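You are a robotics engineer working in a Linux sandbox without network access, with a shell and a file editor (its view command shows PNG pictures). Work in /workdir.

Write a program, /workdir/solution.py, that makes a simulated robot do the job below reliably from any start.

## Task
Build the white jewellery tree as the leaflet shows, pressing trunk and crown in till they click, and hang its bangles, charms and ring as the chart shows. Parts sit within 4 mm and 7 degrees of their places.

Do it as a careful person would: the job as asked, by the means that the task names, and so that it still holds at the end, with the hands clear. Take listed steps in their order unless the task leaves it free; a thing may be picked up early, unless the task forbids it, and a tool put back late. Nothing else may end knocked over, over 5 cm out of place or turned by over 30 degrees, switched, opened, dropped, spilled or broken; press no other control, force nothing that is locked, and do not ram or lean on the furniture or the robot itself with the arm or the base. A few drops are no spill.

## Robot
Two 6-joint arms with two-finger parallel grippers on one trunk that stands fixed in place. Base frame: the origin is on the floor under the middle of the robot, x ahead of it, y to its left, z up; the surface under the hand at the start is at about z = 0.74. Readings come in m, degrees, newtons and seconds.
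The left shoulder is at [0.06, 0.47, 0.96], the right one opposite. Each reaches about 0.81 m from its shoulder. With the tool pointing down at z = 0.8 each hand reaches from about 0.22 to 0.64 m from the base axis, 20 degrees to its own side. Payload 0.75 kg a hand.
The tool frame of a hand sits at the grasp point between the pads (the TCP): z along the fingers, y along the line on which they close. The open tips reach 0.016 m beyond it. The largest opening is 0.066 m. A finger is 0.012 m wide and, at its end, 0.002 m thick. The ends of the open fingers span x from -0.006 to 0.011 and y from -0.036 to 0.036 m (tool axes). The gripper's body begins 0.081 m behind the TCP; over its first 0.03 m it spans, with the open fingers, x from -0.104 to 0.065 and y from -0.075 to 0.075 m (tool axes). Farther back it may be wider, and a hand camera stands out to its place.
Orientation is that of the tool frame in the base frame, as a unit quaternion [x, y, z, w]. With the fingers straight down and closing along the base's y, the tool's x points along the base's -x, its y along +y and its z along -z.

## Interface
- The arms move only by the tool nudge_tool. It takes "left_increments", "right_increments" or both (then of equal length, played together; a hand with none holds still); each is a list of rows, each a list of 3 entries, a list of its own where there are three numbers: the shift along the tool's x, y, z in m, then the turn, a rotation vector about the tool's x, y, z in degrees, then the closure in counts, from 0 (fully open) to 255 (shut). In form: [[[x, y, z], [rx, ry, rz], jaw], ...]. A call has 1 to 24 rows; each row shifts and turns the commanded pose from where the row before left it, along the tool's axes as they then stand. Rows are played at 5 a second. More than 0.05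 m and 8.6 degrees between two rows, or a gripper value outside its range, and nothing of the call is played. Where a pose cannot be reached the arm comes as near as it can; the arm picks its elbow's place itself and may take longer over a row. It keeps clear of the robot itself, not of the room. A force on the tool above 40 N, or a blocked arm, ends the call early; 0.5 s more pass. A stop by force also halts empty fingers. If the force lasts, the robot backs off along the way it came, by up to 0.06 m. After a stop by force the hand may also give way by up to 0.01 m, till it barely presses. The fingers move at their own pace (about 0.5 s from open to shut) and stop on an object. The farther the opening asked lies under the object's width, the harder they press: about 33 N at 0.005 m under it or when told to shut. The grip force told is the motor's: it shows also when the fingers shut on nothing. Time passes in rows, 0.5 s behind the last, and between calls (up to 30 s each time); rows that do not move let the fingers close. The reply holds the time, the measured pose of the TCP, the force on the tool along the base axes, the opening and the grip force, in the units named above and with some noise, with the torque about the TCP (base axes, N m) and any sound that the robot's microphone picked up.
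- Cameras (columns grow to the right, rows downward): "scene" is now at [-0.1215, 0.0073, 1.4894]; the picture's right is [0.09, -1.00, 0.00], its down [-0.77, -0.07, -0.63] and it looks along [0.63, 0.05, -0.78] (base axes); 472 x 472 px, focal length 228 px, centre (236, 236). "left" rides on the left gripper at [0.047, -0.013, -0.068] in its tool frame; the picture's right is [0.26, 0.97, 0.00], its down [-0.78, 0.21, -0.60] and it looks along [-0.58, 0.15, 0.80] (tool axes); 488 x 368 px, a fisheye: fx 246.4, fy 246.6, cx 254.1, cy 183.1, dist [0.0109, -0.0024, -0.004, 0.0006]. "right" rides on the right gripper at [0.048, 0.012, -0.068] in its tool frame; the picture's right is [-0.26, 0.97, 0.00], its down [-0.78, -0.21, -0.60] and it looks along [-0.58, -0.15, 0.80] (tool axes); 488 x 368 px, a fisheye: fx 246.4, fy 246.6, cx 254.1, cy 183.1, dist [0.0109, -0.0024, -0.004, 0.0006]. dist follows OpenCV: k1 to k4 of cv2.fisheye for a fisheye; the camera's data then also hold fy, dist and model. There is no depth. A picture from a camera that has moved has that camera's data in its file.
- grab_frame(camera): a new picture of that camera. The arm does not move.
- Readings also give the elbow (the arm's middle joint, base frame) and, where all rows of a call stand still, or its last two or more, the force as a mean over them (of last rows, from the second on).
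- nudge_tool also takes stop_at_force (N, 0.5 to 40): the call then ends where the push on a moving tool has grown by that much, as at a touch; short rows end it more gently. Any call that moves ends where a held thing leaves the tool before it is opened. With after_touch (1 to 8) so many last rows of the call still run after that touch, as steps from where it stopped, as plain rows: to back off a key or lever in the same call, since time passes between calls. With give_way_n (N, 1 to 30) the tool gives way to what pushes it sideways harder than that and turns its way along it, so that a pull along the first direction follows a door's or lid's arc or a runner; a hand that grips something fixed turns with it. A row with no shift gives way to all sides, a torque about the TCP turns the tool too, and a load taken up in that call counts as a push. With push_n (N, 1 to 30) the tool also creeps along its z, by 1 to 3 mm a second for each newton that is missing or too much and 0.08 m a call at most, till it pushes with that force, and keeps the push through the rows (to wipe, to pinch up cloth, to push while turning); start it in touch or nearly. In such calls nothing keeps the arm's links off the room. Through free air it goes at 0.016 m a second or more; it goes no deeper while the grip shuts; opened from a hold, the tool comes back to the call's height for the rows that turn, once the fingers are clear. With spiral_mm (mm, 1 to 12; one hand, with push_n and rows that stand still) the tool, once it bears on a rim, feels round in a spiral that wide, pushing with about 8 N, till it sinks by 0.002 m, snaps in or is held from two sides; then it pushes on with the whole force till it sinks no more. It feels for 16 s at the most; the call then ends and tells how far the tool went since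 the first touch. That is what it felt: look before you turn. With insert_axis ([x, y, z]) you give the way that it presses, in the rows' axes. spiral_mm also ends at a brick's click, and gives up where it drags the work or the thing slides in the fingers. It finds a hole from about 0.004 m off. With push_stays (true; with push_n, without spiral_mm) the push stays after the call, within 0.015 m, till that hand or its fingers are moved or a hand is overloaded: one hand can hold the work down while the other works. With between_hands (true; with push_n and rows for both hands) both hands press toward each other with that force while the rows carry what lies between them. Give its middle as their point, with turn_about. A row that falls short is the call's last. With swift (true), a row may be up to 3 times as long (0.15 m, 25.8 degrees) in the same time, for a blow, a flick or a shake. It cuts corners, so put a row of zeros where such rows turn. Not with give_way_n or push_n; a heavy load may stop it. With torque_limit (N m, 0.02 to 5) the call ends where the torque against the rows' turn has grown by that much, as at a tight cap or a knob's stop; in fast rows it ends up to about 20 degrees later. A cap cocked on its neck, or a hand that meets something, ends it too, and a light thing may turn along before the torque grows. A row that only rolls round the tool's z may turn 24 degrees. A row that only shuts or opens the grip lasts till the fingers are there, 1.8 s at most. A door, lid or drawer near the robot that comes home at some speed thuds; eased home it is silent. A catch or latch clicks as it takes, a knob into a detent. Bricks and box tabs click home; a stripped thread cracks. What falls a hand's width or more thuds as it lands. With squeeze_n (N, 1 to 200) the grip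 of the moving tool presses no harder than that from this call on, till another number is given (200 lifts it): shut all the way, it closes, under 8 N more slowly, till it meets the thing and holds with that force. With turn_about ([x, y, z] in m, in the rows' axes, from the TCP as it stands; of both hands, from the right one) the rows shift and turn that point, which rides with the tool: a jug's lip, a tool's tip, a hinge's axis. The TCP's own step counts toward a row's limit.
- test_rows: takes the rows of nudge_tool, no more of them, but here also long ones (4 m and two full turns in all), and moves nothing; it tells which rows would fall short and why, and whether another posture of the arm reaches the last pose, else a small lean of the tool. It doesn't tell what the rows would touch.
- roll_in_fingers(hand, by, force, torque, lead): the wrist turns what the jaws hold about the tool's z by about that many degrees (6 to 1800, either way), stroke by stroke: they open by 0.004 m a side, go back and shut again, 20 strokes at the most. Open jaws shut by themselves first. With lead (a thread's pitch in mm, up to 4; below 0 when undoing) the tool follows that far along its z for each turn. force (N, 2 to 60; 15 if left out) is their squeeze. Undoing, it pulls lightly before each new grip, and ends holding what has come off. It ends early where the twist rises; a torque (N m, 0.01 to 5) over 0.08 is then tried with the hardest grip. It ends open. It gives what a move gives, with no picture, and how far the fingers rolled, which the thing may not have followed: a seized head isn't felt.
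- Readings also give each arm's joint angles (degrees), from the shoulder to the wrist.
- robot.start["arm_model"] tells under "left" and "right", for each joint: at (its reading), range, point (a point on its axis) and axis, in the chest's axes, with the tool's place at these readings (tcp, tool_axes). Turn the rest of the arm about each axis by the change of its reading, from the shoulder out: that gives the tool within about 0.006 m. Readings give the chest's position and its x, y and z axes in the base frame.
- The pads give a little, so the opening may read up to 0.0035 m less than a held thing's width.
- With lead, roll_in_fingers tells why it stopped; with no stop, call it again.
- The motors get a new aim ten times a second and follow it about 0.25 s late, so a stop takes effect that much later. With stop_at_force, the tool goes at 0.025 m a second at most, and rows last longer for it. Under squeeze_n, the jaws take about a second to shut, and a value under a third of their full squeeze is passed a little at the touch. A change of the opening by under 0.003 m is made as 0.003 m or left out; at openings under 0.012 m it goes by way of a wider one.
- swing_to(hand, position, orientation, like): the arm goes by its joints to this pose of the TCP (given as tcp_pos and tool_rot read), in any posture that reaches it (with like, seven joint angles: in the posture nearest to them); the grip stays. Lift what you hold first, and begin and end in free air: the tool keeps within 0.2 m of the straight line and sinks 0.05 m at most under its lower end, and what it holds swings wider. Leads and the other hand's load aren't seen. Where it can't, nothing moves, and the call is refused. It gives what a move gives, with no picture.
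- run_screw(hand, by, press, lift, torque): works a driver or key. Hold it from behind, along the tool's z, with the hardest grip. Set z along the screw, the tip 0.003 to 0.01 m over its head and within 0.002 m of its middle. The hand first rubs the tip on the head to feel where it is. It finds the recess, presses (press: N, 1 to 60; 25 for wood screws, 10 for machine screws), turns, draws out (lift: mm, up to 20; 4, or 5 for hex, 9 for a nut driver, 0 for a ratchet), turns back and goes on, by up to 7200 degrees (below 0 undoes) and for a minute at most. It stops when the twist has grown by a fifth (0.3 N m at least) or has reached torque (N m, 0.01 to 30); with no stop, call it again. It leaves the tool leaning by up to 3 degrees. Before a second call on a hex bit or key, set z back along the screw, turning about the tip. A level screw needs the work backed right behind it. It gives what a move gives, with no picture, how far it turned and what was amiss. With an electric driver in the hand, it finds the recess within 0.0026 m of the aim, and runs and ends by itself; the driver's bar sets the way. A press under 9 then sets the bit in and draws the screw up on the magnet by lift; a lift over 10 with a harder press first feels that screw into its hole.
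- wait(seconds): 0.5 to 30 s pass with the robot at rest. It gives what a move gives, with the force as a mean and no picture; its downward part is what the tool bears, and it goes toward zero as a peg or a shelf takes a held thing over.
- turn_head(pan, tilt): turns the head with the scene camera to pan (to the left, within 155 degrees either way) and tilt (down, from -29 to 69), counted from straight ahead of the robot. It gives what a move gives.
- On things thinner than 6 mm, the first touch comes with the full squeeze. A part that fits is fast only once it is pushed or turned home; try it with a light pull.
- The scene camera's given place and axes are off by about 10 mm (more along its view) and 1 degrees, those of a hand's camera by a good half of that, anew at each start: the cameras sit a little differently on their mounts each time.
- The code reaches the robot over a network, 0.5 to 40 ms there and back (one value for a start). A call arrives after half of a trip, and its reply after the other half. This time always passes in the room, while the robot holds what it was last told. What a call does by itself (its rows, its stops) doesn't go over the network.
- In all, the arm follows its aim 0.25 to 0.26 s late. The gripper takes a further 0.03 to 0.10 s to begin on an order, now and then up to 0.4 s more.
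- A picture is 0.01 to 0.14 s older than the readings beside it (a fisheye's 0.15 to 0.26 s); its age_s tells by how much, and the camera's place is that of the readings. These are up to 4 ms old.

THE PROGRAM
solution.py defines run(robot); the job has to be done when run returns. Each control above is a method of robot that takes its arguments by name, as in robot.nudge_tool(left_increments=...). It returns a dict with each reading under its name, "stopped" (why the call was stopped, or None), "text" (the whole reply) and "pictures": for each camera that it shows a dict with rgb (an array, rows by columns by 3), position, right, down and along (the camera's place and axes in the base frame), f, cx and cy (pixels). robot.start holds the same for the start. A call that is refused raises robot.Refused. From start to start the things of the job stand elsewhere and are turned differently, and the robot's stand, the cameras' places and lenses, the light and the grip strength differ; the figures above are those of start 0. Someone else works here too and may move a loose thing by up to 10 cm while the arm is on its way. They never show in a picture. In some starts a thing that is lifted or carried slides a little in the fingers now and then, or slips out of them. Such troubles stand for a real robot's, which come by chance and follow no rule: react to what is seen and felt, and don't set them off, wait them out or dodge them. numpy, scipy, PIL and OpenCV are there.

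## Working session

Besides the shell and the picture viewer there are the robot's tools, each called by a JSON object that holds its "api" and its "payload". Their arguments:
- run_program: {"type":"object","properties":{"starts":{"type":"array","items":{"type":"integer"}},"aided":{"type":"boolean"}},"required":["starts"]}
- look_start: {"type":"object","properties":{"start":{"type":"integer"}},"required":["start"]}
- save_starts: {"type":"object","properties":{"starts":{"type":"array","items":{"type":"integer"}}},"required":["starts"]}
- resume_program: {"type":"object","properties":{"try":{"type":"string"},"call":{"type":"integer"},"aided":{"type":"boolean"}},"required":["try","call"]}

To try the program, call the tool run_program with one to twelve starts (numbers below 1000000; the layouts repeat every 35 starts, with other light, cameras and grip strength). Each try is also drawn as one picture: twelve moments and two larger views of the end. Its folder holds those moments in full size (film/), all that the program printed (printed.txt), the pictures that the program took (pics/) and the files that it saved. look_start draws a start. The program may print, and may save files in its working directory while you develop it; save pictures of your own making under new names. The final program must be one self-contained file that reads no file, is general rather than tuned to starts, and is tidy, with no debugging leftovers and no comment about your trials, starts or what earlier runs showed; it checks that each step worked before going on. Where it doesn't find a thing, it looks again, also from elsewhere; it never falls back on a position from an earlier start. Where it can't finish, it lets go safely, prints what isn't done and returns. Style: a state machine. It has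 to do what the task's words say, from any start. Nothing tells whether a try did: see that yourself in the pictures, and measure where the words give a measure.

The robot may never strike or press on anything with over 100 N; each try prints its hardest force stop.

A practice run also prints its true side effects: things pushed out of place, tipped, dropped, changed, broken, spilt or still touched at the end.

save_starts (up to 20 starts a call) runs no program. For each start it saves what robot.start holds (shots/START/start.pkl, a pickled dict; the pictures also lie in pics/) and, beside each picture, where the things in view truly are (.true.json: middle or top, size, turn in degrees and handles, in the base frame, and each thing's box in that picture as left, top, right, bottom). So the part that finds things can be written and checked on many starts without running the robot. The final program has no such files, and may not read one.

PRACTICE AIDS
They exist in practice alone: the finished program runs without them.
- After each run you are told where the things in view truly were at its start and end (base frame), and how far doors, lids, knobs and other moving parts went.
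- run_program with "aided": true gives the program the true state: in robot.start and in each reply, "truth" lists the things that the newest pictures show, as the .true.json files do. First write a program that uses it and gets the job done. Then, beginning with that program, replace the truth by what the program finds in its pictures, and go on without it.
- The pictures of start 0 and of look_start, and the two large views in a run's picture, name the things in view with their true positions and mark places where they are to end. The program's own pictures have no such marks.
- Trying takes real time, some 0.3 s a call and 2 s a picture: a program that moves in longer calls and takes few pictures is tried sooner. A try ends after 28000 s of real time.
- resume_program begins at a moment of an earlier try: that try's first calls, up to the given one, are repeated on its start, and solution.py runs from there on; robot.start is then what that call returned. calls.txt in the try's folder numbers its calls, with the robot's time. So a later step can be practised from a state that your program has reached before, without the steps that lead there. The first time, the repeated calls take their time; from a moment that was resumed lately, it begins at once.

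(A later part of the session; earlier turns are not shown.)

```bash
cd /workdir && cat src/parts.py
```

```text
# ------------------------------------------------------ the kit (sizes in mm)

TABLE = 0.74

# Length, radius, turn of the arms, half sides of the peg and of the socket; long to short.
TRUNKS = ((89.8, 11.0, 24, (4.3, 5.9), (4.12, 5.63)),
          (75.3, 10.27, -26, (3.7, 5.3), (3.59, 4.91)),
          (60.0, 9.5, 22, (3.2, 4.7), (3.06, 4.26)))
CUP_REACH, CUP_DROP, CROWN_TURN, PEG = 38, 15.5, -31, 14.5
# Each bough's stem, and how far out its dip lies; all boughs are alike from their dips on.
BOUGHS = ((((0, 11.7, 23.1), (0, 31.9, 27.9), (0, 55.6, 29.3)), 79.5),
          (((0, 11.1, 22.4), (0, 24.5, 27.6), (0, 38.1, 29.7)), 61.1),
          (((0, 6.9, 18.0), (0, 18.5, 28.0), (0, 22.4, 29.4)), 45.3))
DIP_HEIGHT = 26.2
BOUGH_END = ((0, -14.4, 0), (0, 14.4, 0), (0, 28.0, 9.1), (-1.8, 36.5, 17.0), (-2.0, 42.7, 24.0), (-1.3, 49.5, 33.0))
TWIGS = (((0.8, 26.1, 7.1), (5.8, 43.4, 9.0), (7.2, 50.6, 12.2)),
         ((-1.2, -53.7, 3.2), (-2.5, -48.7, 11.7), (-4.5, -46.4, 25.5)))
CROWN_ARM = ((0, 31.7), (10.4, 48.1), (18.3, 56.7), (29.7, 64.5), (39.9, 61.9), (56.8, 62.2), (68.5, 71.1), (76.6, 81.0))
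CROWN_TWIG = ((2.3, -0.6, 72.7), (-8.7, 4.8, 89.2), (-11.7, 6.7, 99.3))
HEART = ((3.1, -16.4), (9.4, -16.5), (14.0, -19.5), (15.0, -24.7), (12.9, -29.4), (0, -42.0))
SQUARE = ((6.2, -16.8), (13.3, -16.8), (13.3, -43.2), (0, -43.2))
# Place and half side of the wooden holders for the trunks, the crown and the spur.
HOLDERS = ((-115, 130, 15.7), (-115, 20, 15.0), (-115, -85, 14.6), (-105, -205, 14.0), (125, 160, 14.0))
HOLDER_TOP, MAT_TOP = 26.2, 11
FOOT_PLACE = (55.3, 0, 32.6)
# Width and height of the leaflet and of the chart, and the way that they lean.
SIGNS, SIGN_UP = ((421, 299), (241, 181)), unit([0.5, 0, 0.866])


def tray_shape():
    shape = Shape(WOOD, 5)
    shape.box(0, 0, 160, 370, 0, MAT_TOP)
    shape.outline((0, 0, MAT_TOP), 152.9, 363.0, outward=-1)
    for x, y, half in HOLDERS:
        shape.block(x, y, half, half, MAT_TOP, HOLDER_TOP)
    shape.block(2.6, 215.3, 130.6, 13.0, MAT_TOP, 26.5)
    shape.block(28.4, -267, 33.6, 65.8, MAT_TOP, 22.2)
    shape.block(120.4, -267, 33.4, 65.8, MAT_TOP, 22.0)
    shape.block(-61.8, -322.6, 21.3, 31.2, MAT_TOP, 32.5)
    return shape


def surroundings_shape():
    """The walls, and the stretch of the table where other things stand."""
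    shape = Shape()
    shape.box(0, -900, 1500, 190, -700, 1500)
    shape.box(560, 0, 190, 1500, -700, 1500)
    shape.box(80, 850, 300, 400, 0, 70)
    return shape


def stand_shape():
    shape = Shape()
    shape.box(-125, 0, 300, 800, 0, 835)
    shape.box(-200, 0, 200, 250, 0, 1700)
    return shape


def sign_shape(width, height):
    shape = Shape(WHITE, 6)
    back, _, top = rise = height * SIGN_UP
    for side in (1, -1):
        shape.line(side * width / 2 * EY, side * width / 2 * EY + rise, side * EY)
        shape.line((side > 0) * rise - width / 2 * EY, (side > 0) * rise + width / 2 * EY, side * SIGN_UP)
    for s in np.arange(6) / 6:
        shape.box((1 + s) * back / 2 + 10, 0, (1 - s) * back / 2 + 10, width / 2 + 5, s * top, (s + 1 / 6) * top)
    return shape


def foot_shape():
    shape = Shape(WHITE, 3)
    shape.block(-15, 0, 60.3, 102.7, -22, 0, sides=False)
    shape.outline((0, 0, 0), 4.78, 6.41, outward=-1)
    shape.outline((-55, 0, 0), 3.65, 3.65, outward=-1)
    return shape


def trunk_shape(length, radius, turn, peg, socket):
    shape = Shape()
    shape.drum(0, length, radius, radius - 0.38)
    shape.outline((0, 0, length), *socket, outward=-1)
    shape.peg(*peg, PEG)
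    for side in (1, -1):
        out = side * rot(EZ * rad(turn))[:, 1]
        cup, bend = CUP_REACH * out + (length - CUP_DROP) * EZ, 24.5 * out + (length - 43.3) * EZ
        shape.rod(cup, cup - 19 * EZ, 8.1, flat_ends=True)
        shape.rod(cup - 19 * EZ, cup - 24.2 * EZ, 8.1, 4.9)
        shape.circle(cup, 8.1, EZ)
        shape.outline(cup, 3.55, 3.55, turn, -1)
        shape.rod((length - 51.5) * EZ, bend, 4.92)
        shape.rod(bend, cup - 21.3 * EZ, 4.92)
    return shape


def crown_shape():
    shape = Shape()
    shape.rod((0, 0, 0), (0, 0, 31.7), 8.65, 8.37, flat_ends=True)
    shape.circle(np.zeros(3), 8.65)
    shape.ball((0, 0, 31.7), 8.37)
    shape.limb(np.outer((31.7, 60, 85, 108.5), EZ), 4.02, 3.6, 2.63, 2.53)
    shape.peg(2.9, 4.1, PEG)
    for turn in (CROWN_TURN, CROWN_TURN + 180):
        side = yawed((0, 0, 0), turn)
        shape.limb(apply(side, np.insert(CROWN_ARM, 0, 0, axis=1)), 3.95, 2.57, 2.03)
        shape.limb(apply(side, CROWN_TWIG), 1.77)
    return shape


def bough_shape(spine, twigs):
    shape = Shape()
    shape.rod((0, 0, 0), spine[0], 7.75, 7.12, flat_ends=True)
    shape.circle(np.zeros(3), 7.75)
    shape.ball(spine[0], 7.12)
    shape.peg(3.27, 3.27, PEG)
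    shape.limb(spine, 6.0, 3.93, 3.8, 3.45, 2.95, 3.14, 2.87, 2.69, 2.25, 2.46)
    for twig in twigs:
        shape.limb(twig, 1.62, 1.82)
    return shape


def spur_shape():
    shape = Shape()
    shape.drum(0, 7.3, 11.5, 11.5)
    shape.beads = np.zeros((0, 4))
    shape.fill(7.7 * compass(12) + 3.65 * EZ, 4.1)
    shape.limb(np.outer((7.3, 30, 43.3), EZ), 6.93, 6.25, 3.7)
    shape.peg(3.27, 3.27, PEG)
    return shape


def band_shape(colour, *size):
    shape = Shape(colour)
    shape.band(*size)
    return shape


def charm_shape(metal, plate):
    shape = band_shape(metal, 15.7, 13.8, 3.6)
    shape.box(0, -25, 10, 7, -2, 2)
    outline = np.array(plate + tuple((-x, y) for x, y in plate[-2::-1]))
    for a, b in itertools.pairwise(np.insert(outline, 2, 0, axis=1)):
        shape.fill(0.88 * np.linspace(a, b, 2 + int(norm(b - a) / 5))[1:] - 3.5 * EY, 2.2)
        for face in (EZ, -EZ):
            shape.line(a + 2.2 * face, b + 2.2 * face, unit(cross(EZ, b - a)), face, ANY, rim=True)
    shape.fill(grid((-5, 0, 5), (-23, -28, -33), [0]), 2.2)
    return shape


# ------------------------------------------------------------------- grasps

GRASP = np.dtype([("T", float, (4, 4)), ("width", float), ("cost", float)])


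def pinches(centre, closing, toward, tilts, width, cost, depths=(8, 4)):
    """Tool poses that close along a direction on a place (mm), tilted about that direction."""
    tilt, side, depth = grid(rad(tilts), (1, -1), depths).T[..., None]
    y, z = side * closing, np.cos(tilt) * toward + np.sin(tilt) * cross(closing, toward)
    x = cross(y, z)
    grasps = np.zeros(len(x), GRASP)
    place = np.divide(centre, 1e3) - PAD_MIDDLE * x - (FINGER_TIP - depth / 1e3) * z
    grasps["T"][:, :3], grasps["T"][:, 3, 3] = np.stack([x, y, z, place], -1), 1
    grasps["width"], grasps["cost"] = width / 1e3, cost + 1.5 * (depth[:, 0] != depths[0])
    return grasps


def round_pinches(centre, axis, up, width, cost, depths=(8, 4), step=15):
    """Grasps across a round stretch, from all sides; some of them close exactly level."""
    level = unit(cross(axis, up + [0, 2e-3, 3e-3]))
    tilts = [tilt for tilt in np.arange(-165, 166, step) if abs(tilt) >= 15]
    return np.concatenate([pinches(centre, rot(axis * turn) @ level, -axis, tilts, width, cost, depths)
                           for turn in rad(np.arange(0, 180, step))])


def rim_pinches(radius, width, cost, depths):
    """Grasps on both faces of a ring's rim."""
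    return np.concatenate([pinches(radius * out, EZ, -out, (-40, -20, 0, 20, 40), width, cost, depths)
                           for out in compass(24)])


def wall_pinches(radius, wall, cost):
    """Grasps on the inside and outside of a band's wall."""
    return np.concatenate([pinches(radius * out + 2 * end, out, -end, (-45, -20, 0, 20, 45), wall, cost, (5,))
                           for out in compass(24) for end in (EZ, -EZ)])


def turns_about_z(count, overturned=False):
    turns = [yawed((0, 0, 0), 360 * k / count) for k in range(count)]
    return np.array(turns + [T @ pose(R=rot(np.pi * EX)) for T in turns] * overturned)


def mm(*values):
    return np.array(values, float) / 1e3


class Part(Node):
    """A loose part: how it may be gripped, where the kit keeps it and where it has to go.

    The seat is its final pose on its support; the way is the list of offsets from there
    (in the support's axes) through which it is brought in.
    """

    symmetries, skews, skew_cost = turns_about_z(1), (0,), 0
    peg, clicks, hides_turn, slack = 0.0, False, False, 0.001

    def __init__(self, name, shape, slot, support, seat, way):
        super().__init__(np.eye(4), shape)
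        self.name, self.slot, self.support, self.seat, self.way = name, slot, support, seat, np.array(way)
        self.found = self.placed = False

    @property
    def goal(self):
        return self.support.T @ self.seat

    def endings(self):
        """The turns against its seat in which the part may be left, and the dislike of each."""
        turns = np.array([pose(R=rot(rad(skew) * EY)) @ self.symmetries for skew in self.skews])
        return turns.reshape(-1, 4, 4), np.repeat(np.square(self.skews) * self.skew_cost, len(self.symmetries))

    @property
    def stands(self):
        """Whether its peg points down, as it does in a socket."""
        return bool(self.peg and self.T[2, 2] > 0.99)

    def presume_in_slot(self, tray):
        """Place the part where the kit keeps it; says whether the kit has such a place."""
        if self.slot is not None:
            self.doubt(1, 2).parent, self.local = tray, self.slot
        return self.slot is not None

    def sits(self):
        """Whether it was seen in its place."""
        distance, angle = gap(self.T, self.nearest_turn(self.goal))
        return distance < 0.0035 and (angle < 6 or self.hides_turn) if self.peg else distance < 0.012

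    def nearest_turn(self, T):
        """The one of the equivalent forms of a pose that is nearest to the part's own."""
        forms = T @ self.symmetries
        return forms[np.einsum("nij,ij->n", forms[:, :3, :3], self.T[:3, :3]).argmax()]


class Trunk(Part):
    symmetries = turns_about_z(2)
    peg, clicks = PEG / 1e3, True

    def __init__(self, name, size, support, height):
        self.length, self.radius, self.turn = TRUNKS[size][:3]
        super().__init__(name, trunk_shape(*TRUNKS[size]), pose(mm(*HOLDERS[size][:2], HOLDER_TOP)),
                         support, pose(mm(0, 0, height)), [mm(0, 0, 26), mm(0, 0, 0)])

    def grasps(self, up):
        return np.concatenate([round_pinches(z * EZ, EZ, up, 2 * self.radius, 0)
                               for z in np.linspace(14, self.length - 10, 4)])


class Crown(Part):
    symmetries = turns_about_z(2)
    peg, clicks = PEG / 1e3, True

    def __init__(self, support):
        super().__init__("crown", crown_shape(), pose(mm(*HOLDERS[3][:2], HOLDER_TOP)),
                         support, pose(mm(0, 0, support.length)), [mm(0, 0, 26), mm(0, 0, 0)])

    def grasps(self, up):
        out = rot(EZ * rad(CROWN_TURN))[:, 1]
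        return np.concatenate([round_pinches(z * EZ, EZ, up, width, cost)
                               for z, width, cost in ((13, 16.8, 0), (23, 16.8, 0), (60, 7, 3))]
                              + [round_pinches(r * out + 62 * EZ, out, up, 5.5, 5) for r in (-48, 48)])


class Bough(Part):
    peg = PEG / 1e3

    def __init__(self, name, size, rank, support, side):
        stem, reach = BOUGHS[size]
        self.dip = np.array([0, reach, DIP_HEIGHT])
        self.spine = np.vstack([12 * EZ, stem, self.dip + BOUGH_END])
        cup = yawed(mm(0, 0, support.length - CUP_DROP), support.turn + 90 * (1 + SIDE[side]))
        super().__init__(name, bough_shape(self.spine, [self.dip + twig for twig in TWIGS[:2 - size]]),
                         pose(mm(-115.4 + 47.2 * rank, 215.8, 27.6), rot(-rad(3.3) * EX)),
                         support, cup @ pose(mm(0, CUP_REACH, 0)), [mm(0, 0, 24), mm(0, 0, 0)])

    def grasps(self, up):
        grasps = [round_pinches(9 * EZ, EZ, up, 14.8, 0, (6, 3), step=7.5)]
        for y, width, cost, step in ((11, 8, 1, 7.5), (18, 7.6, 1, 15), (25, 7.4, 1, 15), (33, 7.0, 1, 15),
                                     (self.dip[1] - 7, 6.2, 1, 15), (self.dip[1] + 7, 6.2, 1, 15), (self.dip[1] + 39, 5, 2, 15)):
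            a, b = np.transpose([np.interp([y - 2, y + 2], self.spine[:, 1], values) for values in self.spine.T])
            grasps.append(round_pinches((a + b) / 2, unit(b - a), up, width, cost, (5,), step))
        return np.concatenate(grasps)


class Spur(Part):
    symmetries = turns_about_z(4)
    peg, hides_turn = PEG / 1e3, True

    def __init__(self, foot):
        super().__init__("spur", spur_shape(), pose(mm(*HOLDERS[4][:2], HOLDER_TOP)),
                         foot, pose(mm(-55, 0, 0)), [mm(0, 0, 24), mm(0, 0, 0)])

    def grasps(self, up):
        return np.concatenate([round_pinches(z * EZ, EZ, up, width, cost)
                               for z, width, cost in ((4, 23, 3), (22, 13, 0), (29, 12.5, 0), (37, 10, 2))])


class Ring(Part):
    symmetries = turns_about_z(24, overturned=True)

    def __init__(self, spur):
        super().__init__("green ring", band_shape(GREEN, 12.2, 9.25, 9.2), None, spur, pose(mm(0, 0, 12.3)),
                         [mm(0, 0, 52), mm(0, 0, 28), mm(0, 0, 5)])

    def grasps(self, up):
        return np.concatenate([round_pinches(z * EZ, EZ, up, 25, 0, (6, 4)) for z in (-4, 0, 4)]
                              + [rim_pinches(11, 10, 2, (4,))])


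class Bangle(Part):
    symmetries, skews, skew_cost = turns_about_z(24, overturned=True), (0, -15, 15, -30, 30), 0.015
    slack = 0.004

    def __init__(self, name, colour, slot, bough):
        upright = rot(np.pi / 2 * EX)
        super().__init__(name, band_shape(colour, 32.26, 29.54, 11.1), pose(mm(*slot, 43), upright),
                         bough, pose((bough.dip - 26.3 * EZ) / 1e3, upright),
                         [mm(2, 76, 44), mm(2, 42, 42), mm(0, 0, 20), mm(0, 0, 3)])

    def grasps(self, up):
        return np.concatenate([rim_pinches(31, 12, 0, (6,)), wall_pinches(31, 3.2, 1.5)])


class Charm(Part):
    symmetries = np.array([np.eye(4), pose(R=rot(np.pi * EY))])
    skews, skew_cost, slack = (0, -15, 15, -30, 30, -45, 45), 0.005, 0.002

    def __init__(self, name, metal, plate, slot, crown, side):
        arm, upright = yawed((0, 0, 0), CROWN_TURN + 90 * (1 + SIDE[side])), rot(np.pi / 2 * EX)
        super().__init__(name, charm_shape(metal, plate), pose(mm(*slot, 54.5), upright),
                         crown, arm @ pose(mm(0, 48.5, 51), upright),
                         apply(arm, [mm(0, 44, 31), mm(0, 27, 28), mm(0, 13, 15), mm(0, 0, 8), mm(0, 0, 2)]))

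    def grasps(self, up):
        return np.concatenate([rim_pinches(14.7, 4.4, 0.5, (4,)),
                               pinches((0, -30, 0), EZ, EY, range(-120, 121, 15), 4.4, 0, (3,))])


def kit(foot):
    """All the parts in the leaflet's order, each bound for its place on the chart."""
    sizes, trunks = ("long", "medium", "short"), []
    for size, word in enumerate(sizes):
        trunks.append(Trunk(word + " trunk", size, *((trunks[-1], trunks[-1].length) if trunks else (foot, 0))))
    crown, spur = Crown(trunks[-1]), Spur(foot)
    boughs = {(word, side): Bough(f"{word} {side} bough", size, 2 * size + k, trunks[size], side)
              for size, word in enumerate(sizes) for k, side in enumerate(("right", "left"))}
    bangles = [Bangle(name + " bangle", colour, slot, boughs[place]) for name, colour, slot, place in (
        ("teal", TEAL, (120, -267), ("long", "left")), ("purple", PURPLE, (120, -215), ("long", "right")),
        ("yellow", YELLOW, (28, -215), ("medium", "left")), ("red", RED, (120, -319), ("medium", "right")),
        ("orange", ORANGE, (28, -319), ("short", "left")), ("blue", BLUE, (28, -267), ("short", "right")))]
    charms = [Charm("square charm", SILVER, SQUARE, (-62, -345), crown, "left"),
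              Charm("heart charm", GOLD, HEART, (-62, -300), crown, "right")]
    return trunks + [crown] + list(boughs.values()) + [spur, Ring(spur)] + bangles + charms
```

```bash
cd /workdir && cat src/arm.py
```

```text
# ------------------------------------------------------------------ an arm

class Setback(Exception):
    """A step has not worked; the state machine decides how to go on."""


LEVERS = np.array([0.65, 0.65, 0.45, 0.15, 0.2, 0.08])
PARKED = rad([-6, -20, 95, 0, 80, 0])
FRICTION_LEAD = rad([[-0.2, 0.15], [-2.8, -0.4], [-0.9, 0.6]])
URGE, STRAIGHT_WRIST = rad([0.04, 0.15, 0.15]), rad(6)
STIFFNESS = np.array([250, 190, 420, 60, 60, 20])


class Arm:
    """Drives one arm, and learns from its camera where the tool truly is.

    The errors are those of the arm's stand (6), of its joint readings (6), of the tool
    in the present posture (6) and of the camera's mount (6), kept by a Kalman filter.
    """

    PLAY = slice(12, 18)
    SPREAD = np.r_[mm(15, 15, 3), rad([0.4, 0.4, 0.6]), rad([1, 1, 1, 2.5, 2, 2.5]),
                   mm(0.5, 0.5, 0.5), rad([0.15] * 3), mm(0.3, 0.5, 0.3), rad([0.2] * 3)]

    def __init__(self, robot, hand):
        self.robot, self.hand, self.gripper = robot, hand, Gripper(hand)
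        self.errors, self.cov = np.zeros(24), np.diag(self.SPREAD ** 2)
        self.mount, self.field, self.whites = MOUNT[hand], None, [np.ones(3)] * 3
        self.tool, self.other, self.held, self.jaw, self.sounds = Node(np.eye(4)), None, None, 0, ""
        self.q = read_joints(hand, robot.start)
        self.aim, self.heading, self.leads = self.q.copy(), np.zeros(3), FRICTION_LEAD.copy()
        self.urge, self.way_out = np.zeros(3), []
        self.read(robot.start)

    @property
    def balance(self):
        return np.median(self.whites, 0)

    # What the readings mean

    def read(self, reply):
        q = read_joints(self.hand, reply)
        fade = np.ones(24)
        fade[self.PLAY] = 0.98 * math.exp(-norm(q - self.q) / 0.8)
        self.errors *= fade
        self.cov = self.cov * np.outer(fade, fade) + np.diag((1 - fade ** 2) * self.SPREAD ** 2)
        self.q, self.reply, self.opening = q, reply, reply[self.hand + "_opening"]
        self.tool.local = self.tool_at(q)

    def _stand(self, errors):
        return pose(SHOULDER[self.hand]) @ untwist(errors) @ pose(-SHOULDER[self.hand])

    def tool_at(self, q, errors=None):
        errors = self.errors if errors is None else errors
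        return self._stand(errors) @ forward(self.hand, q + errors[6:12]) @ untwist(errors[self.PLAY])

    def camera(self, errors=None):
        errors = self.errors if errors is None else errors
        return self.tool_at(self.q, errors) @ untwist(errors[18:]) @ self.mount

    def camera_slopes(self):
        back = inv(self.camera())
        return np.array([twist(back @ self.camera(self.errors + step)) / 1e-5 for step in 1e-5 * np.eye(24)]).T

    def camera_node(self):
        node, slopes = Node(self.camera()), self.camera_slopes()
        node.cov = slopes @ self.cov @ slopes.T
        return node

    def learn(self, seen):
        """Take in the camera pose that a picture has shown, fitted with camera_node as its prior."""
        for _ in range(2):
            slopes = self.camera_slopes()
            expected = slopes @ self.cov @ slopes.T
            gain = self.cov @ slopes.T @ np.linalg.inv(expected)
            self.errors += gain @ twist(inv(self.camera()) @ seen.T)
        values, vectors = np.linalg.eigh(self.cov - gain @ (expected - seen.cov) @ gain.T)
        self.cov = vectors * np.maximum(values, 1e-9) @ vectors.T
        self.tool.local = self.tool_at(self.q)

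    def solve(self, T):
        """Joint readings of both postures for true tool poses, and their room to the limits."""
        q, room = postures(self.hand, inv(self._stand(self.errors)) @ T @ inv(untwist(self.errors[self.PLAY])))
        return q - self.errors[6:12], room

    def follow(self, poses, like=None):
        """The joint path through tool poses, keeping the present posture or a given one."""
        path = [self.q if like is None else like]
        for choices in self.solve(np.array(poses))[0]:
            choices = path[-1] + (choices - path[-1] + np.pi) % (2 * np.pi) - np.pi
            path.append(choices[norm(choices - path[-1], axis=1).argmin()])
        return path[1:]

    def links(self, q):
        """Beads that fill the forearm and the wrist."""
        elbow, wrist, _, T = chain(self.hand, q + self.errors[6:12])
        centres = np.stack([elbow + s * (wrist - elbow) for s in np.linspace(0, 1, 8)]
                           + [wrist + 0.035 * T[..., :3, 2]], -2)
        return np.concatenate([apply(self._stand(self.errors), centres), np.full(centres.shape[:-1] + (1,), 0.055)], -1)

    def beads(self):
        hand = self.gripper.beads(self.opening)
        return np.vstack([np.c_[apply(self.tool.T, hand[:, :3]), hand[:, 3] + 0.002], self.links(self.q)])

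    # Moving

    def call(self, control, **arguments):
        try:
            reply = control(**arguments)
        except self.robot.Refused as refusal:
            raise Setback(f"a move of the {self.hand} arm was refused: {refusal}") from None
        self.read(reply)
        self.other.read(reply)
        self.sounds += str(reply.get("heard") or "")
        return reply

    def nudge(self, rows, **options):
        return self.call(self.robot.nudge_tool, **{self.hand + "_increments": rows}, **options)

    def still(self, count):
        return [[[0, 0, 0], [0, 0, 0], self.jaw]] * count

    def swing(self, aim):
        T, self.aim = forward(self.hand, aim), np.array(aim)
        return self.call(self.robot.swing_to, hand=self.hand, position=T[:3, 3].tolist(),
                         orientation=Rotation.from_matrix(T[:3, :3]).as_quat().tolist(),
                         like=np.insert(deg(aim), 2, 0).tolist())

    def ease(self):
        """Command the pose at which the arm stays where it is without pressing."""
        self.heading = np.zeros(3)
        self.swing(self.q + np.r_[self.leads.mean(1), 0, 0, 0])

    def rest(self, rows=1):
        """Take the lead off the joints, so that the arm neither presses nor creeps."""
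        self.heading = np.zeros(3)
        self.play([np.r_[self.q[:3] + self.leads.mean(1), self.q[3:]]], rows)

    def play(self, aims, rest=0):
        """Command joint aims in turn: by rows, but by swings where the wrist passes through straight."""
        rows, skipped = [], 0
        for k, aim in enumerate(aims):
            if abs(aim[4]) < STRAIGHT_WRIST and skipped < 3 and k < len(aims) - 1:
                skipped += 1
            elif skipped or aim[4] * self.aim[4] < 0:
                self._send(rows)
                self._check(self.swing(aim))
                rows, skipped = [], 0
            else:
                distance, angle = gap(forward(self.hand, self.aim), forward(self.hand, aim))
                poses = forward(self.hand, np.linspace(self.aim, aim, 2 + int(max(distance / 0.046, angle / 8))))
                steps = [twist(inv(A) @ B) for A, B in itertools.pairwise(poses)]
                rows += [[step[:3].tolist(), deg(step[3:]).tolist(), self.jaw] for step in steps]
                self.aim = np.array(aim)
        self._send(rows + self.still(rest))
        distance, angle = gap(forward(self.hand, self.aim), forward(self.hand, self.q))
        if distance > 0.1 or angle > 12 or abs(self.aim[3] - self.q[3]) > rad(90):
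            self.ease()
            raise Setback(f"the {self.hand} arm has not followed its path")

    def _send(self, rows):
        for first in range(0, len(rows), 24):
            self._check(self.nudge(rows[first:first + 24]))

    def _check(self, reply):
        if reply["stopped"] or "out of reach" in reply["text"]:
            self.ease()
            raise Setback(reply["stopped"] or f"the {self.hand} arm has fallen short")

    def travel(self, path, pace=0.035, stay=False):
        """Go through joint waypoints, leading each big joint by what its friction takes.

        An arm that is to stay gives up that lead at the end, for it would creep on.
        """
        aims, lead, turned = [], np.r_[(self.aim - self.q)[:3], 0, 0, 0], self.q[:3].copy()
        for a, b in itertools.pairwise([self.q] + list(path)):
            distance, angle = np.sum([gap(*pair) for pair in itertools.pairwise(self.tool_at(np.linspace(a, b, 5)))], 0)
            count = 1 + int(max(distance / pace, angle / 7.5, deg(np.abs(b - a).max()) / 12))
            for q in np.linspace(a, b, count + 1)[1:]:
                for j in range(3):
                    if abs(q[j] - turned[j]) > rad(0.1):
                        self.heading[j], turned[j] = np.sign(q[j] - turned[j]), q[j]
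                        lead[j] = self.leads[j, int(self.heading[j] > 0)]
                aims.append(q + lead)
        self.urge = np.zeros(3)
        if stay:
            self.play(aims + [aims[-1], q + np.r_[self.leads.mean(1), 0, 0, 0]], rest=2)
            dev.note("stay", self.hand, deg(q), deg(self.q - q), self.heading, deg(lead[:3]))
            self.heading[:] = 0
        else:
            self.play(aims, rest=1)
            dev.note("travel", self.hand, deg(q), deg(self.q - q), self.heading, deg(lead[:3]))
            self._note_leads(np.abs(self.heading), 0.5)

    def _note_leads(self, driven, share):
        for j in np.flatnonzero(driven):
            k = int(self.heading[j] > 0)
            seen = np.clip((self.aim - self.q)[j] - FRICTION_LEAD[j, k], -rad(1.5), rad(1.5)) + FRICTION_LEAD[j, k]
            self.leads[j, k] += share * (seen - self.leads[j, k])

    def _miss(self, target, point):
        T = self.tool.T
        return np.r_[apply(target, point) - apply(T, point), 0.035 * rotvec(target[:3, :3] @ T[:3, :3].T)]

    def correct(self, target, point, stir=0):
        """One small step that brings a point of the tool's frame to where a target pose puts it.

        The shoulder and elbow are rough when they turn back, so the wrist stands in where it can.
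        Stirring, the point also goes once round a small level circle.
        """
        miss, J = self._miss(target, point), jacobian(self.hand, self.q + self.errors[6:12])
        J = np.vstack([J[:3] + cross(J[3:].T, self.tool.T[:3, :3] @ point).T, 0.035 * J[3:]])
        options = []
        for shoulder, elbow in itertools.product((0, 1), repeat=2):
            A = J * [1, shoulder, elbow, 1, 1, 1]
            step = np.linalg.solve(A.T @ A + 5e-5 * np.eye(6), A.T @ miss)
            reversals = np.sum((np.sign(step[1:3]) != self.heading[1:]) * [shoulder, elbow])
            options.append((norm(A @ step - miss) + 5e-4 * reversals + 1e-4 * (shoulder + elbow), step))
        step = min(options, key=lambda option: option[0])[1]
        before, lead, driven = self.q, (self.aim - self.q) * [1, 1, 1, 0.6, 0.6, 0.6], np.abs(step[:3]) > rad(0.02)
        for j in np.flatnonzero(driven):
            usual = self.leads[j, int(step[j] > 0)]
            if np.sign(step[j]) != self.heading[j]:
                self.heading[j], self.urge[j] = np.sign(step[j]), 0
                lead[j] += 0.8 * (usual - lead[j])
            else:
                lead[j] = usual + self.heading[j] * self.urge[j] * URGE[j]
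        A = J * [1, 0, 0, 1, 1, 1] * np.c_[[1, 1, 0.5, 1, 1, 1]]
        circle = stir * compass(6)[:6 * bool(stir)] @ np.linalg.solve(A.T @ A + 3e-3 * np.eye(6), A[:3].T).T
        self.play(self.q + step + lead + np.vstack([circle, np.zeros(6)]), rest=1)
        stuck = driven & ((self.q - before)[:3] * self.heading < 0.25 * np.abs(step[:3]))
        self.urge = stuck * np.minimum(self.urge + 1, 8)
        self._note_leads(driven & ~stuck, 0 if stir else 0.6)
        dev.note("settle", self.hand, miss * 1e3, "step", deg(step[:3]), "got", deg(self.q - before)[:3], "lead", deg(self.aim - self.q), self.urge)

    def settle(self, target, within=0.001, point=None, tries=5):
        """Correct until a point that rides with the tool is where the target pose puts it."""
        point = np.zeros(3) if point is None else apply(inv(self.tool.T), point)
        for _ in range(tries):
            if norm(self._miss(target, point).reshape(2, 3), axis=1).max() < within:
                break
            self.correct(target, point)

    def glide(self, target, within=None, point=None, pace=0.012):
        """Move the tool in a straight line; with a tolerance, settle there."""
        start = self.tool.T
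        count = 1 + int(gap(start, target)[0] / pace)
        self.travel(self.follow([blend(start, target, (k + 1) / count) for k in range(count)]), 1.2 * pace)
        if within:
            self.settle(target, within, point)

    def withdraw(self):
        """Go through the tool poses that lead from close quarters back into free air."""
        while self.way_out:
            self.glide(self.way_out.pop(0), pace=0.007)
            if not self.way_out:
                self.rest()

    def push(self, target, force):
        """Aim at a tool pose, with each joint wound up by its share of a force."""
        q = self.follow([target])[0]
        lead = jacobian(self.hand, q)[:3].T @ force / STIFFNESS
        self.heading = np.sign(q - self.q)[:3]
        share = ramp((q - self.q)[:3], -rad(0.3), rad(0.3))
        share[1] = self.heading[1] = 1
        lead[:3] += self.leads[:, 0] + share * (self.leads[:, 1] - self.leads[:, 0])
        self.play([q + lead], rest=1)

    def set_jaws(self, opening, rest=3, **options):
        self.jaw = int(np.clip(round(255 * (1 - opening / FULL_OPENING)), 0, 255))
        if rest:
            self.nudge(self.still(rest), **options)


# --------------------------------------------------------------- free space

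class Space:
    """What one arm has to keep clear of: beads, boxes and the table."""

    FAR = 0.03

    def __init__(self, arm, beads, boxes, load=None):
        self.arm, self.beads, self.boxes = arm, beads, boxes
        self.load = np.zeros((0, 4)) if load is None else load
        groups = [beads[beads[:, 3] < 0.005], beads[(beads[:, 3] >= 0.005) & (beads[:, 3] < 0.02)],
                  beads[beads[:, 3] >= 0.02]]
        self.trees = [(cKDTree(group[:, :3]), np.r_[group[:, 3], 0]) for group in groups if len(group)]

    def from_boxes(self, points):
        distance = points[..., 2] - TABLE
        for back, half, top in self.boxes:
            low = points[..., 2] < top + 0.09
            out = np.abs(apply(back, points[low])) - half
            distance[low] = np.minimum(distance[low], np.maximum(np.maximum(out[:, 0], out[:, 1]), out[:, 2]))
        return distance

    def from_solids(self, points, within=0.0):
        distance = self.from_boxes(points)
        for tree, sizes in self.trees:
            nearest, index = tree.query(points, distance_upper_bound=within + sizes.max() + self.FAR)
            distance = np.minimum(distance, nearest - sizes[index])
        return distance

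    def around(self, points, radii):
        """The least room around each set of beads."""
        return (self.from_solids(points, np.max(radii)) - radii).min(-1)

    def hand_room(self, tools, opening):
        """The room around the gripper at each of some tool poses."""
        room, hand = [], self.arm.gripper.beads(opening)
        for T in np.array_split(tools, 1 + len(tools) // 200):
            least = (self.from_boxes(apply_each(T, hand[:, :3])) - hand[:, 3]).min(1)
            local = np.float32(self.beads[:, :3]) @ np.float32(T[:, :3, :3]) - np.float32(T[:, None, :3, 3] @ T[:, :3, :3])
            out = np.abs(local - np.float32([-0.023, 0, -0.075])) - np.float32([0.093, 0.078, 0.094])
            i, k = np.nonzero(np.maximum(np.maximum(out[..., 0], out[..., 1]), out[..., 2]) < self.beads[:, 3] + self.FAR)
            np.minimum.at(least, i, self.arm.gripper.distance(local[i, k], opening) - self.beads[k, 3])
            room.append(least)
        return np.minimum(np.concatenate(room), self.FAR)

    def room(self, q, opening=None):
        """The room around the arm, the gripper and its load in each of some postures."""
        tools, links = self.arm.tool_at(q), self.arm.links(q)
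        room = np.minimum(self.hand_room(tools, self.arm.opening if opening is None else opening),
                          self.around(links[..., :3], links[..., 3]))
        if len(self.load):
            room = np.minimum(room, self.around(apply_each(tools, self.load[:, :3]), self.load[:, 3]))
        return room

    def blocks(self, eye, points):
        """Which points cannot be seen from the eye."""
        rays, spare = points - eye, 0.014
        along = np.clip((self.beads[:, :3] - eye) @ unit(rays).T, 0, norm(rays, axis=1) - spare)
        miss = norm(eye + along[..., None] * unit(rays) - self.beads[:, None, :3], axis=2)
        steps = eye + np.linspace(0.1, 0.95, 18)[:, None, None] * rays
        return (miss < self.beads[:, 3:] + 0.003).any(0) | (self.from_boxes(steps) < 0).any(0)

    def way_clear(self, q):
        """Small steps from a posture out to where there is ample room."""
        way, room = [q], self.room(q[None])[0]
        while room < 0.026 and len(way) < 15:
            steps = np.clip(way[-1] + 0.01 * unit(random.normal(size=(60, 6))) / LEVERS, JOINT_LOW, JOINT_HIGH)
            rooms = self.room(steps)
            if rooms.max() < room + 0.0003:
                break
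            way, room = way + [steps[rooms.argmax()]], rooms.max()
        return way

    def route(self, goal):
        """Joint waypoints to a goal, found by two random trees; None where there is no way."""
        ends, margin = np.array([self.arm.q, goal]), 0.025
        end_room = self.room(ends)

        def advance(a, b):
            """The farthest free posture on the line from a to b."""
            line = np.linspace(a, b, 2 + int(norm((b - a) * LEVERS) / 0.012))
            for chunk in np.array_split(line[1:], 1 + len(line) // 24):
                near_ends = end_room - 0.002 + 8 * margin * norm((chunk[:, None] - ends) * LEVERS, axis=2)
                for q, free in zip(chunk, self.room(chunk) > np.minimum(margin, near_ends.min(1))):
                    if not free:
                        return a
                    a = q
            return b

        if advance(ends[0], goal) is goal:
            return [goal]
        trees = [[self.way_clear(q)] for q in ends]
        for k in range(600):
            margin, ways = np.interp(k, (100, 500), (0.025, 0.007)), [None, None]
            detour = rad(random.normal([-8, -25, 8, 0, 0, 0], [20, 18, 25, 30, 35, 35])) * random.uniform(0.3, 1.6)
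            target = np.clip(ends[0] + random.uniform(-0.1, 1.1) * (ends[1] - ends[0]) + detour, JOINT_LOW, JOINT_HIGH)
            for side in (k % 2, 1 - k % 2):
                way = trees[side][norm((np.array([way[-1] for way in trees[side]]) - target) * LEVERS, axis=1).argmin()]
                target = advance(way[-1], target)
                ways[side] = way + [target]
                if target is not way[-1]:
                    trees[side].append(ways[side])
            if ways[0][-1] is ways[1][-1]:
                stops = [q for a, b in itertools.pairwise(ways[0] + ways[1][-2::-1]) for q in np.linspace(a, b, 4)[1:]]
                path = [ends[0]]
                while stops:
                    skip = next(k for k in reversed(range(len(stops))) if not k or advance(path[-1], stops[k]) is stops[k])
                    path, stops = path + [stops[skip]], stops[skip + 1:]
                return path[1:]
        return None
```

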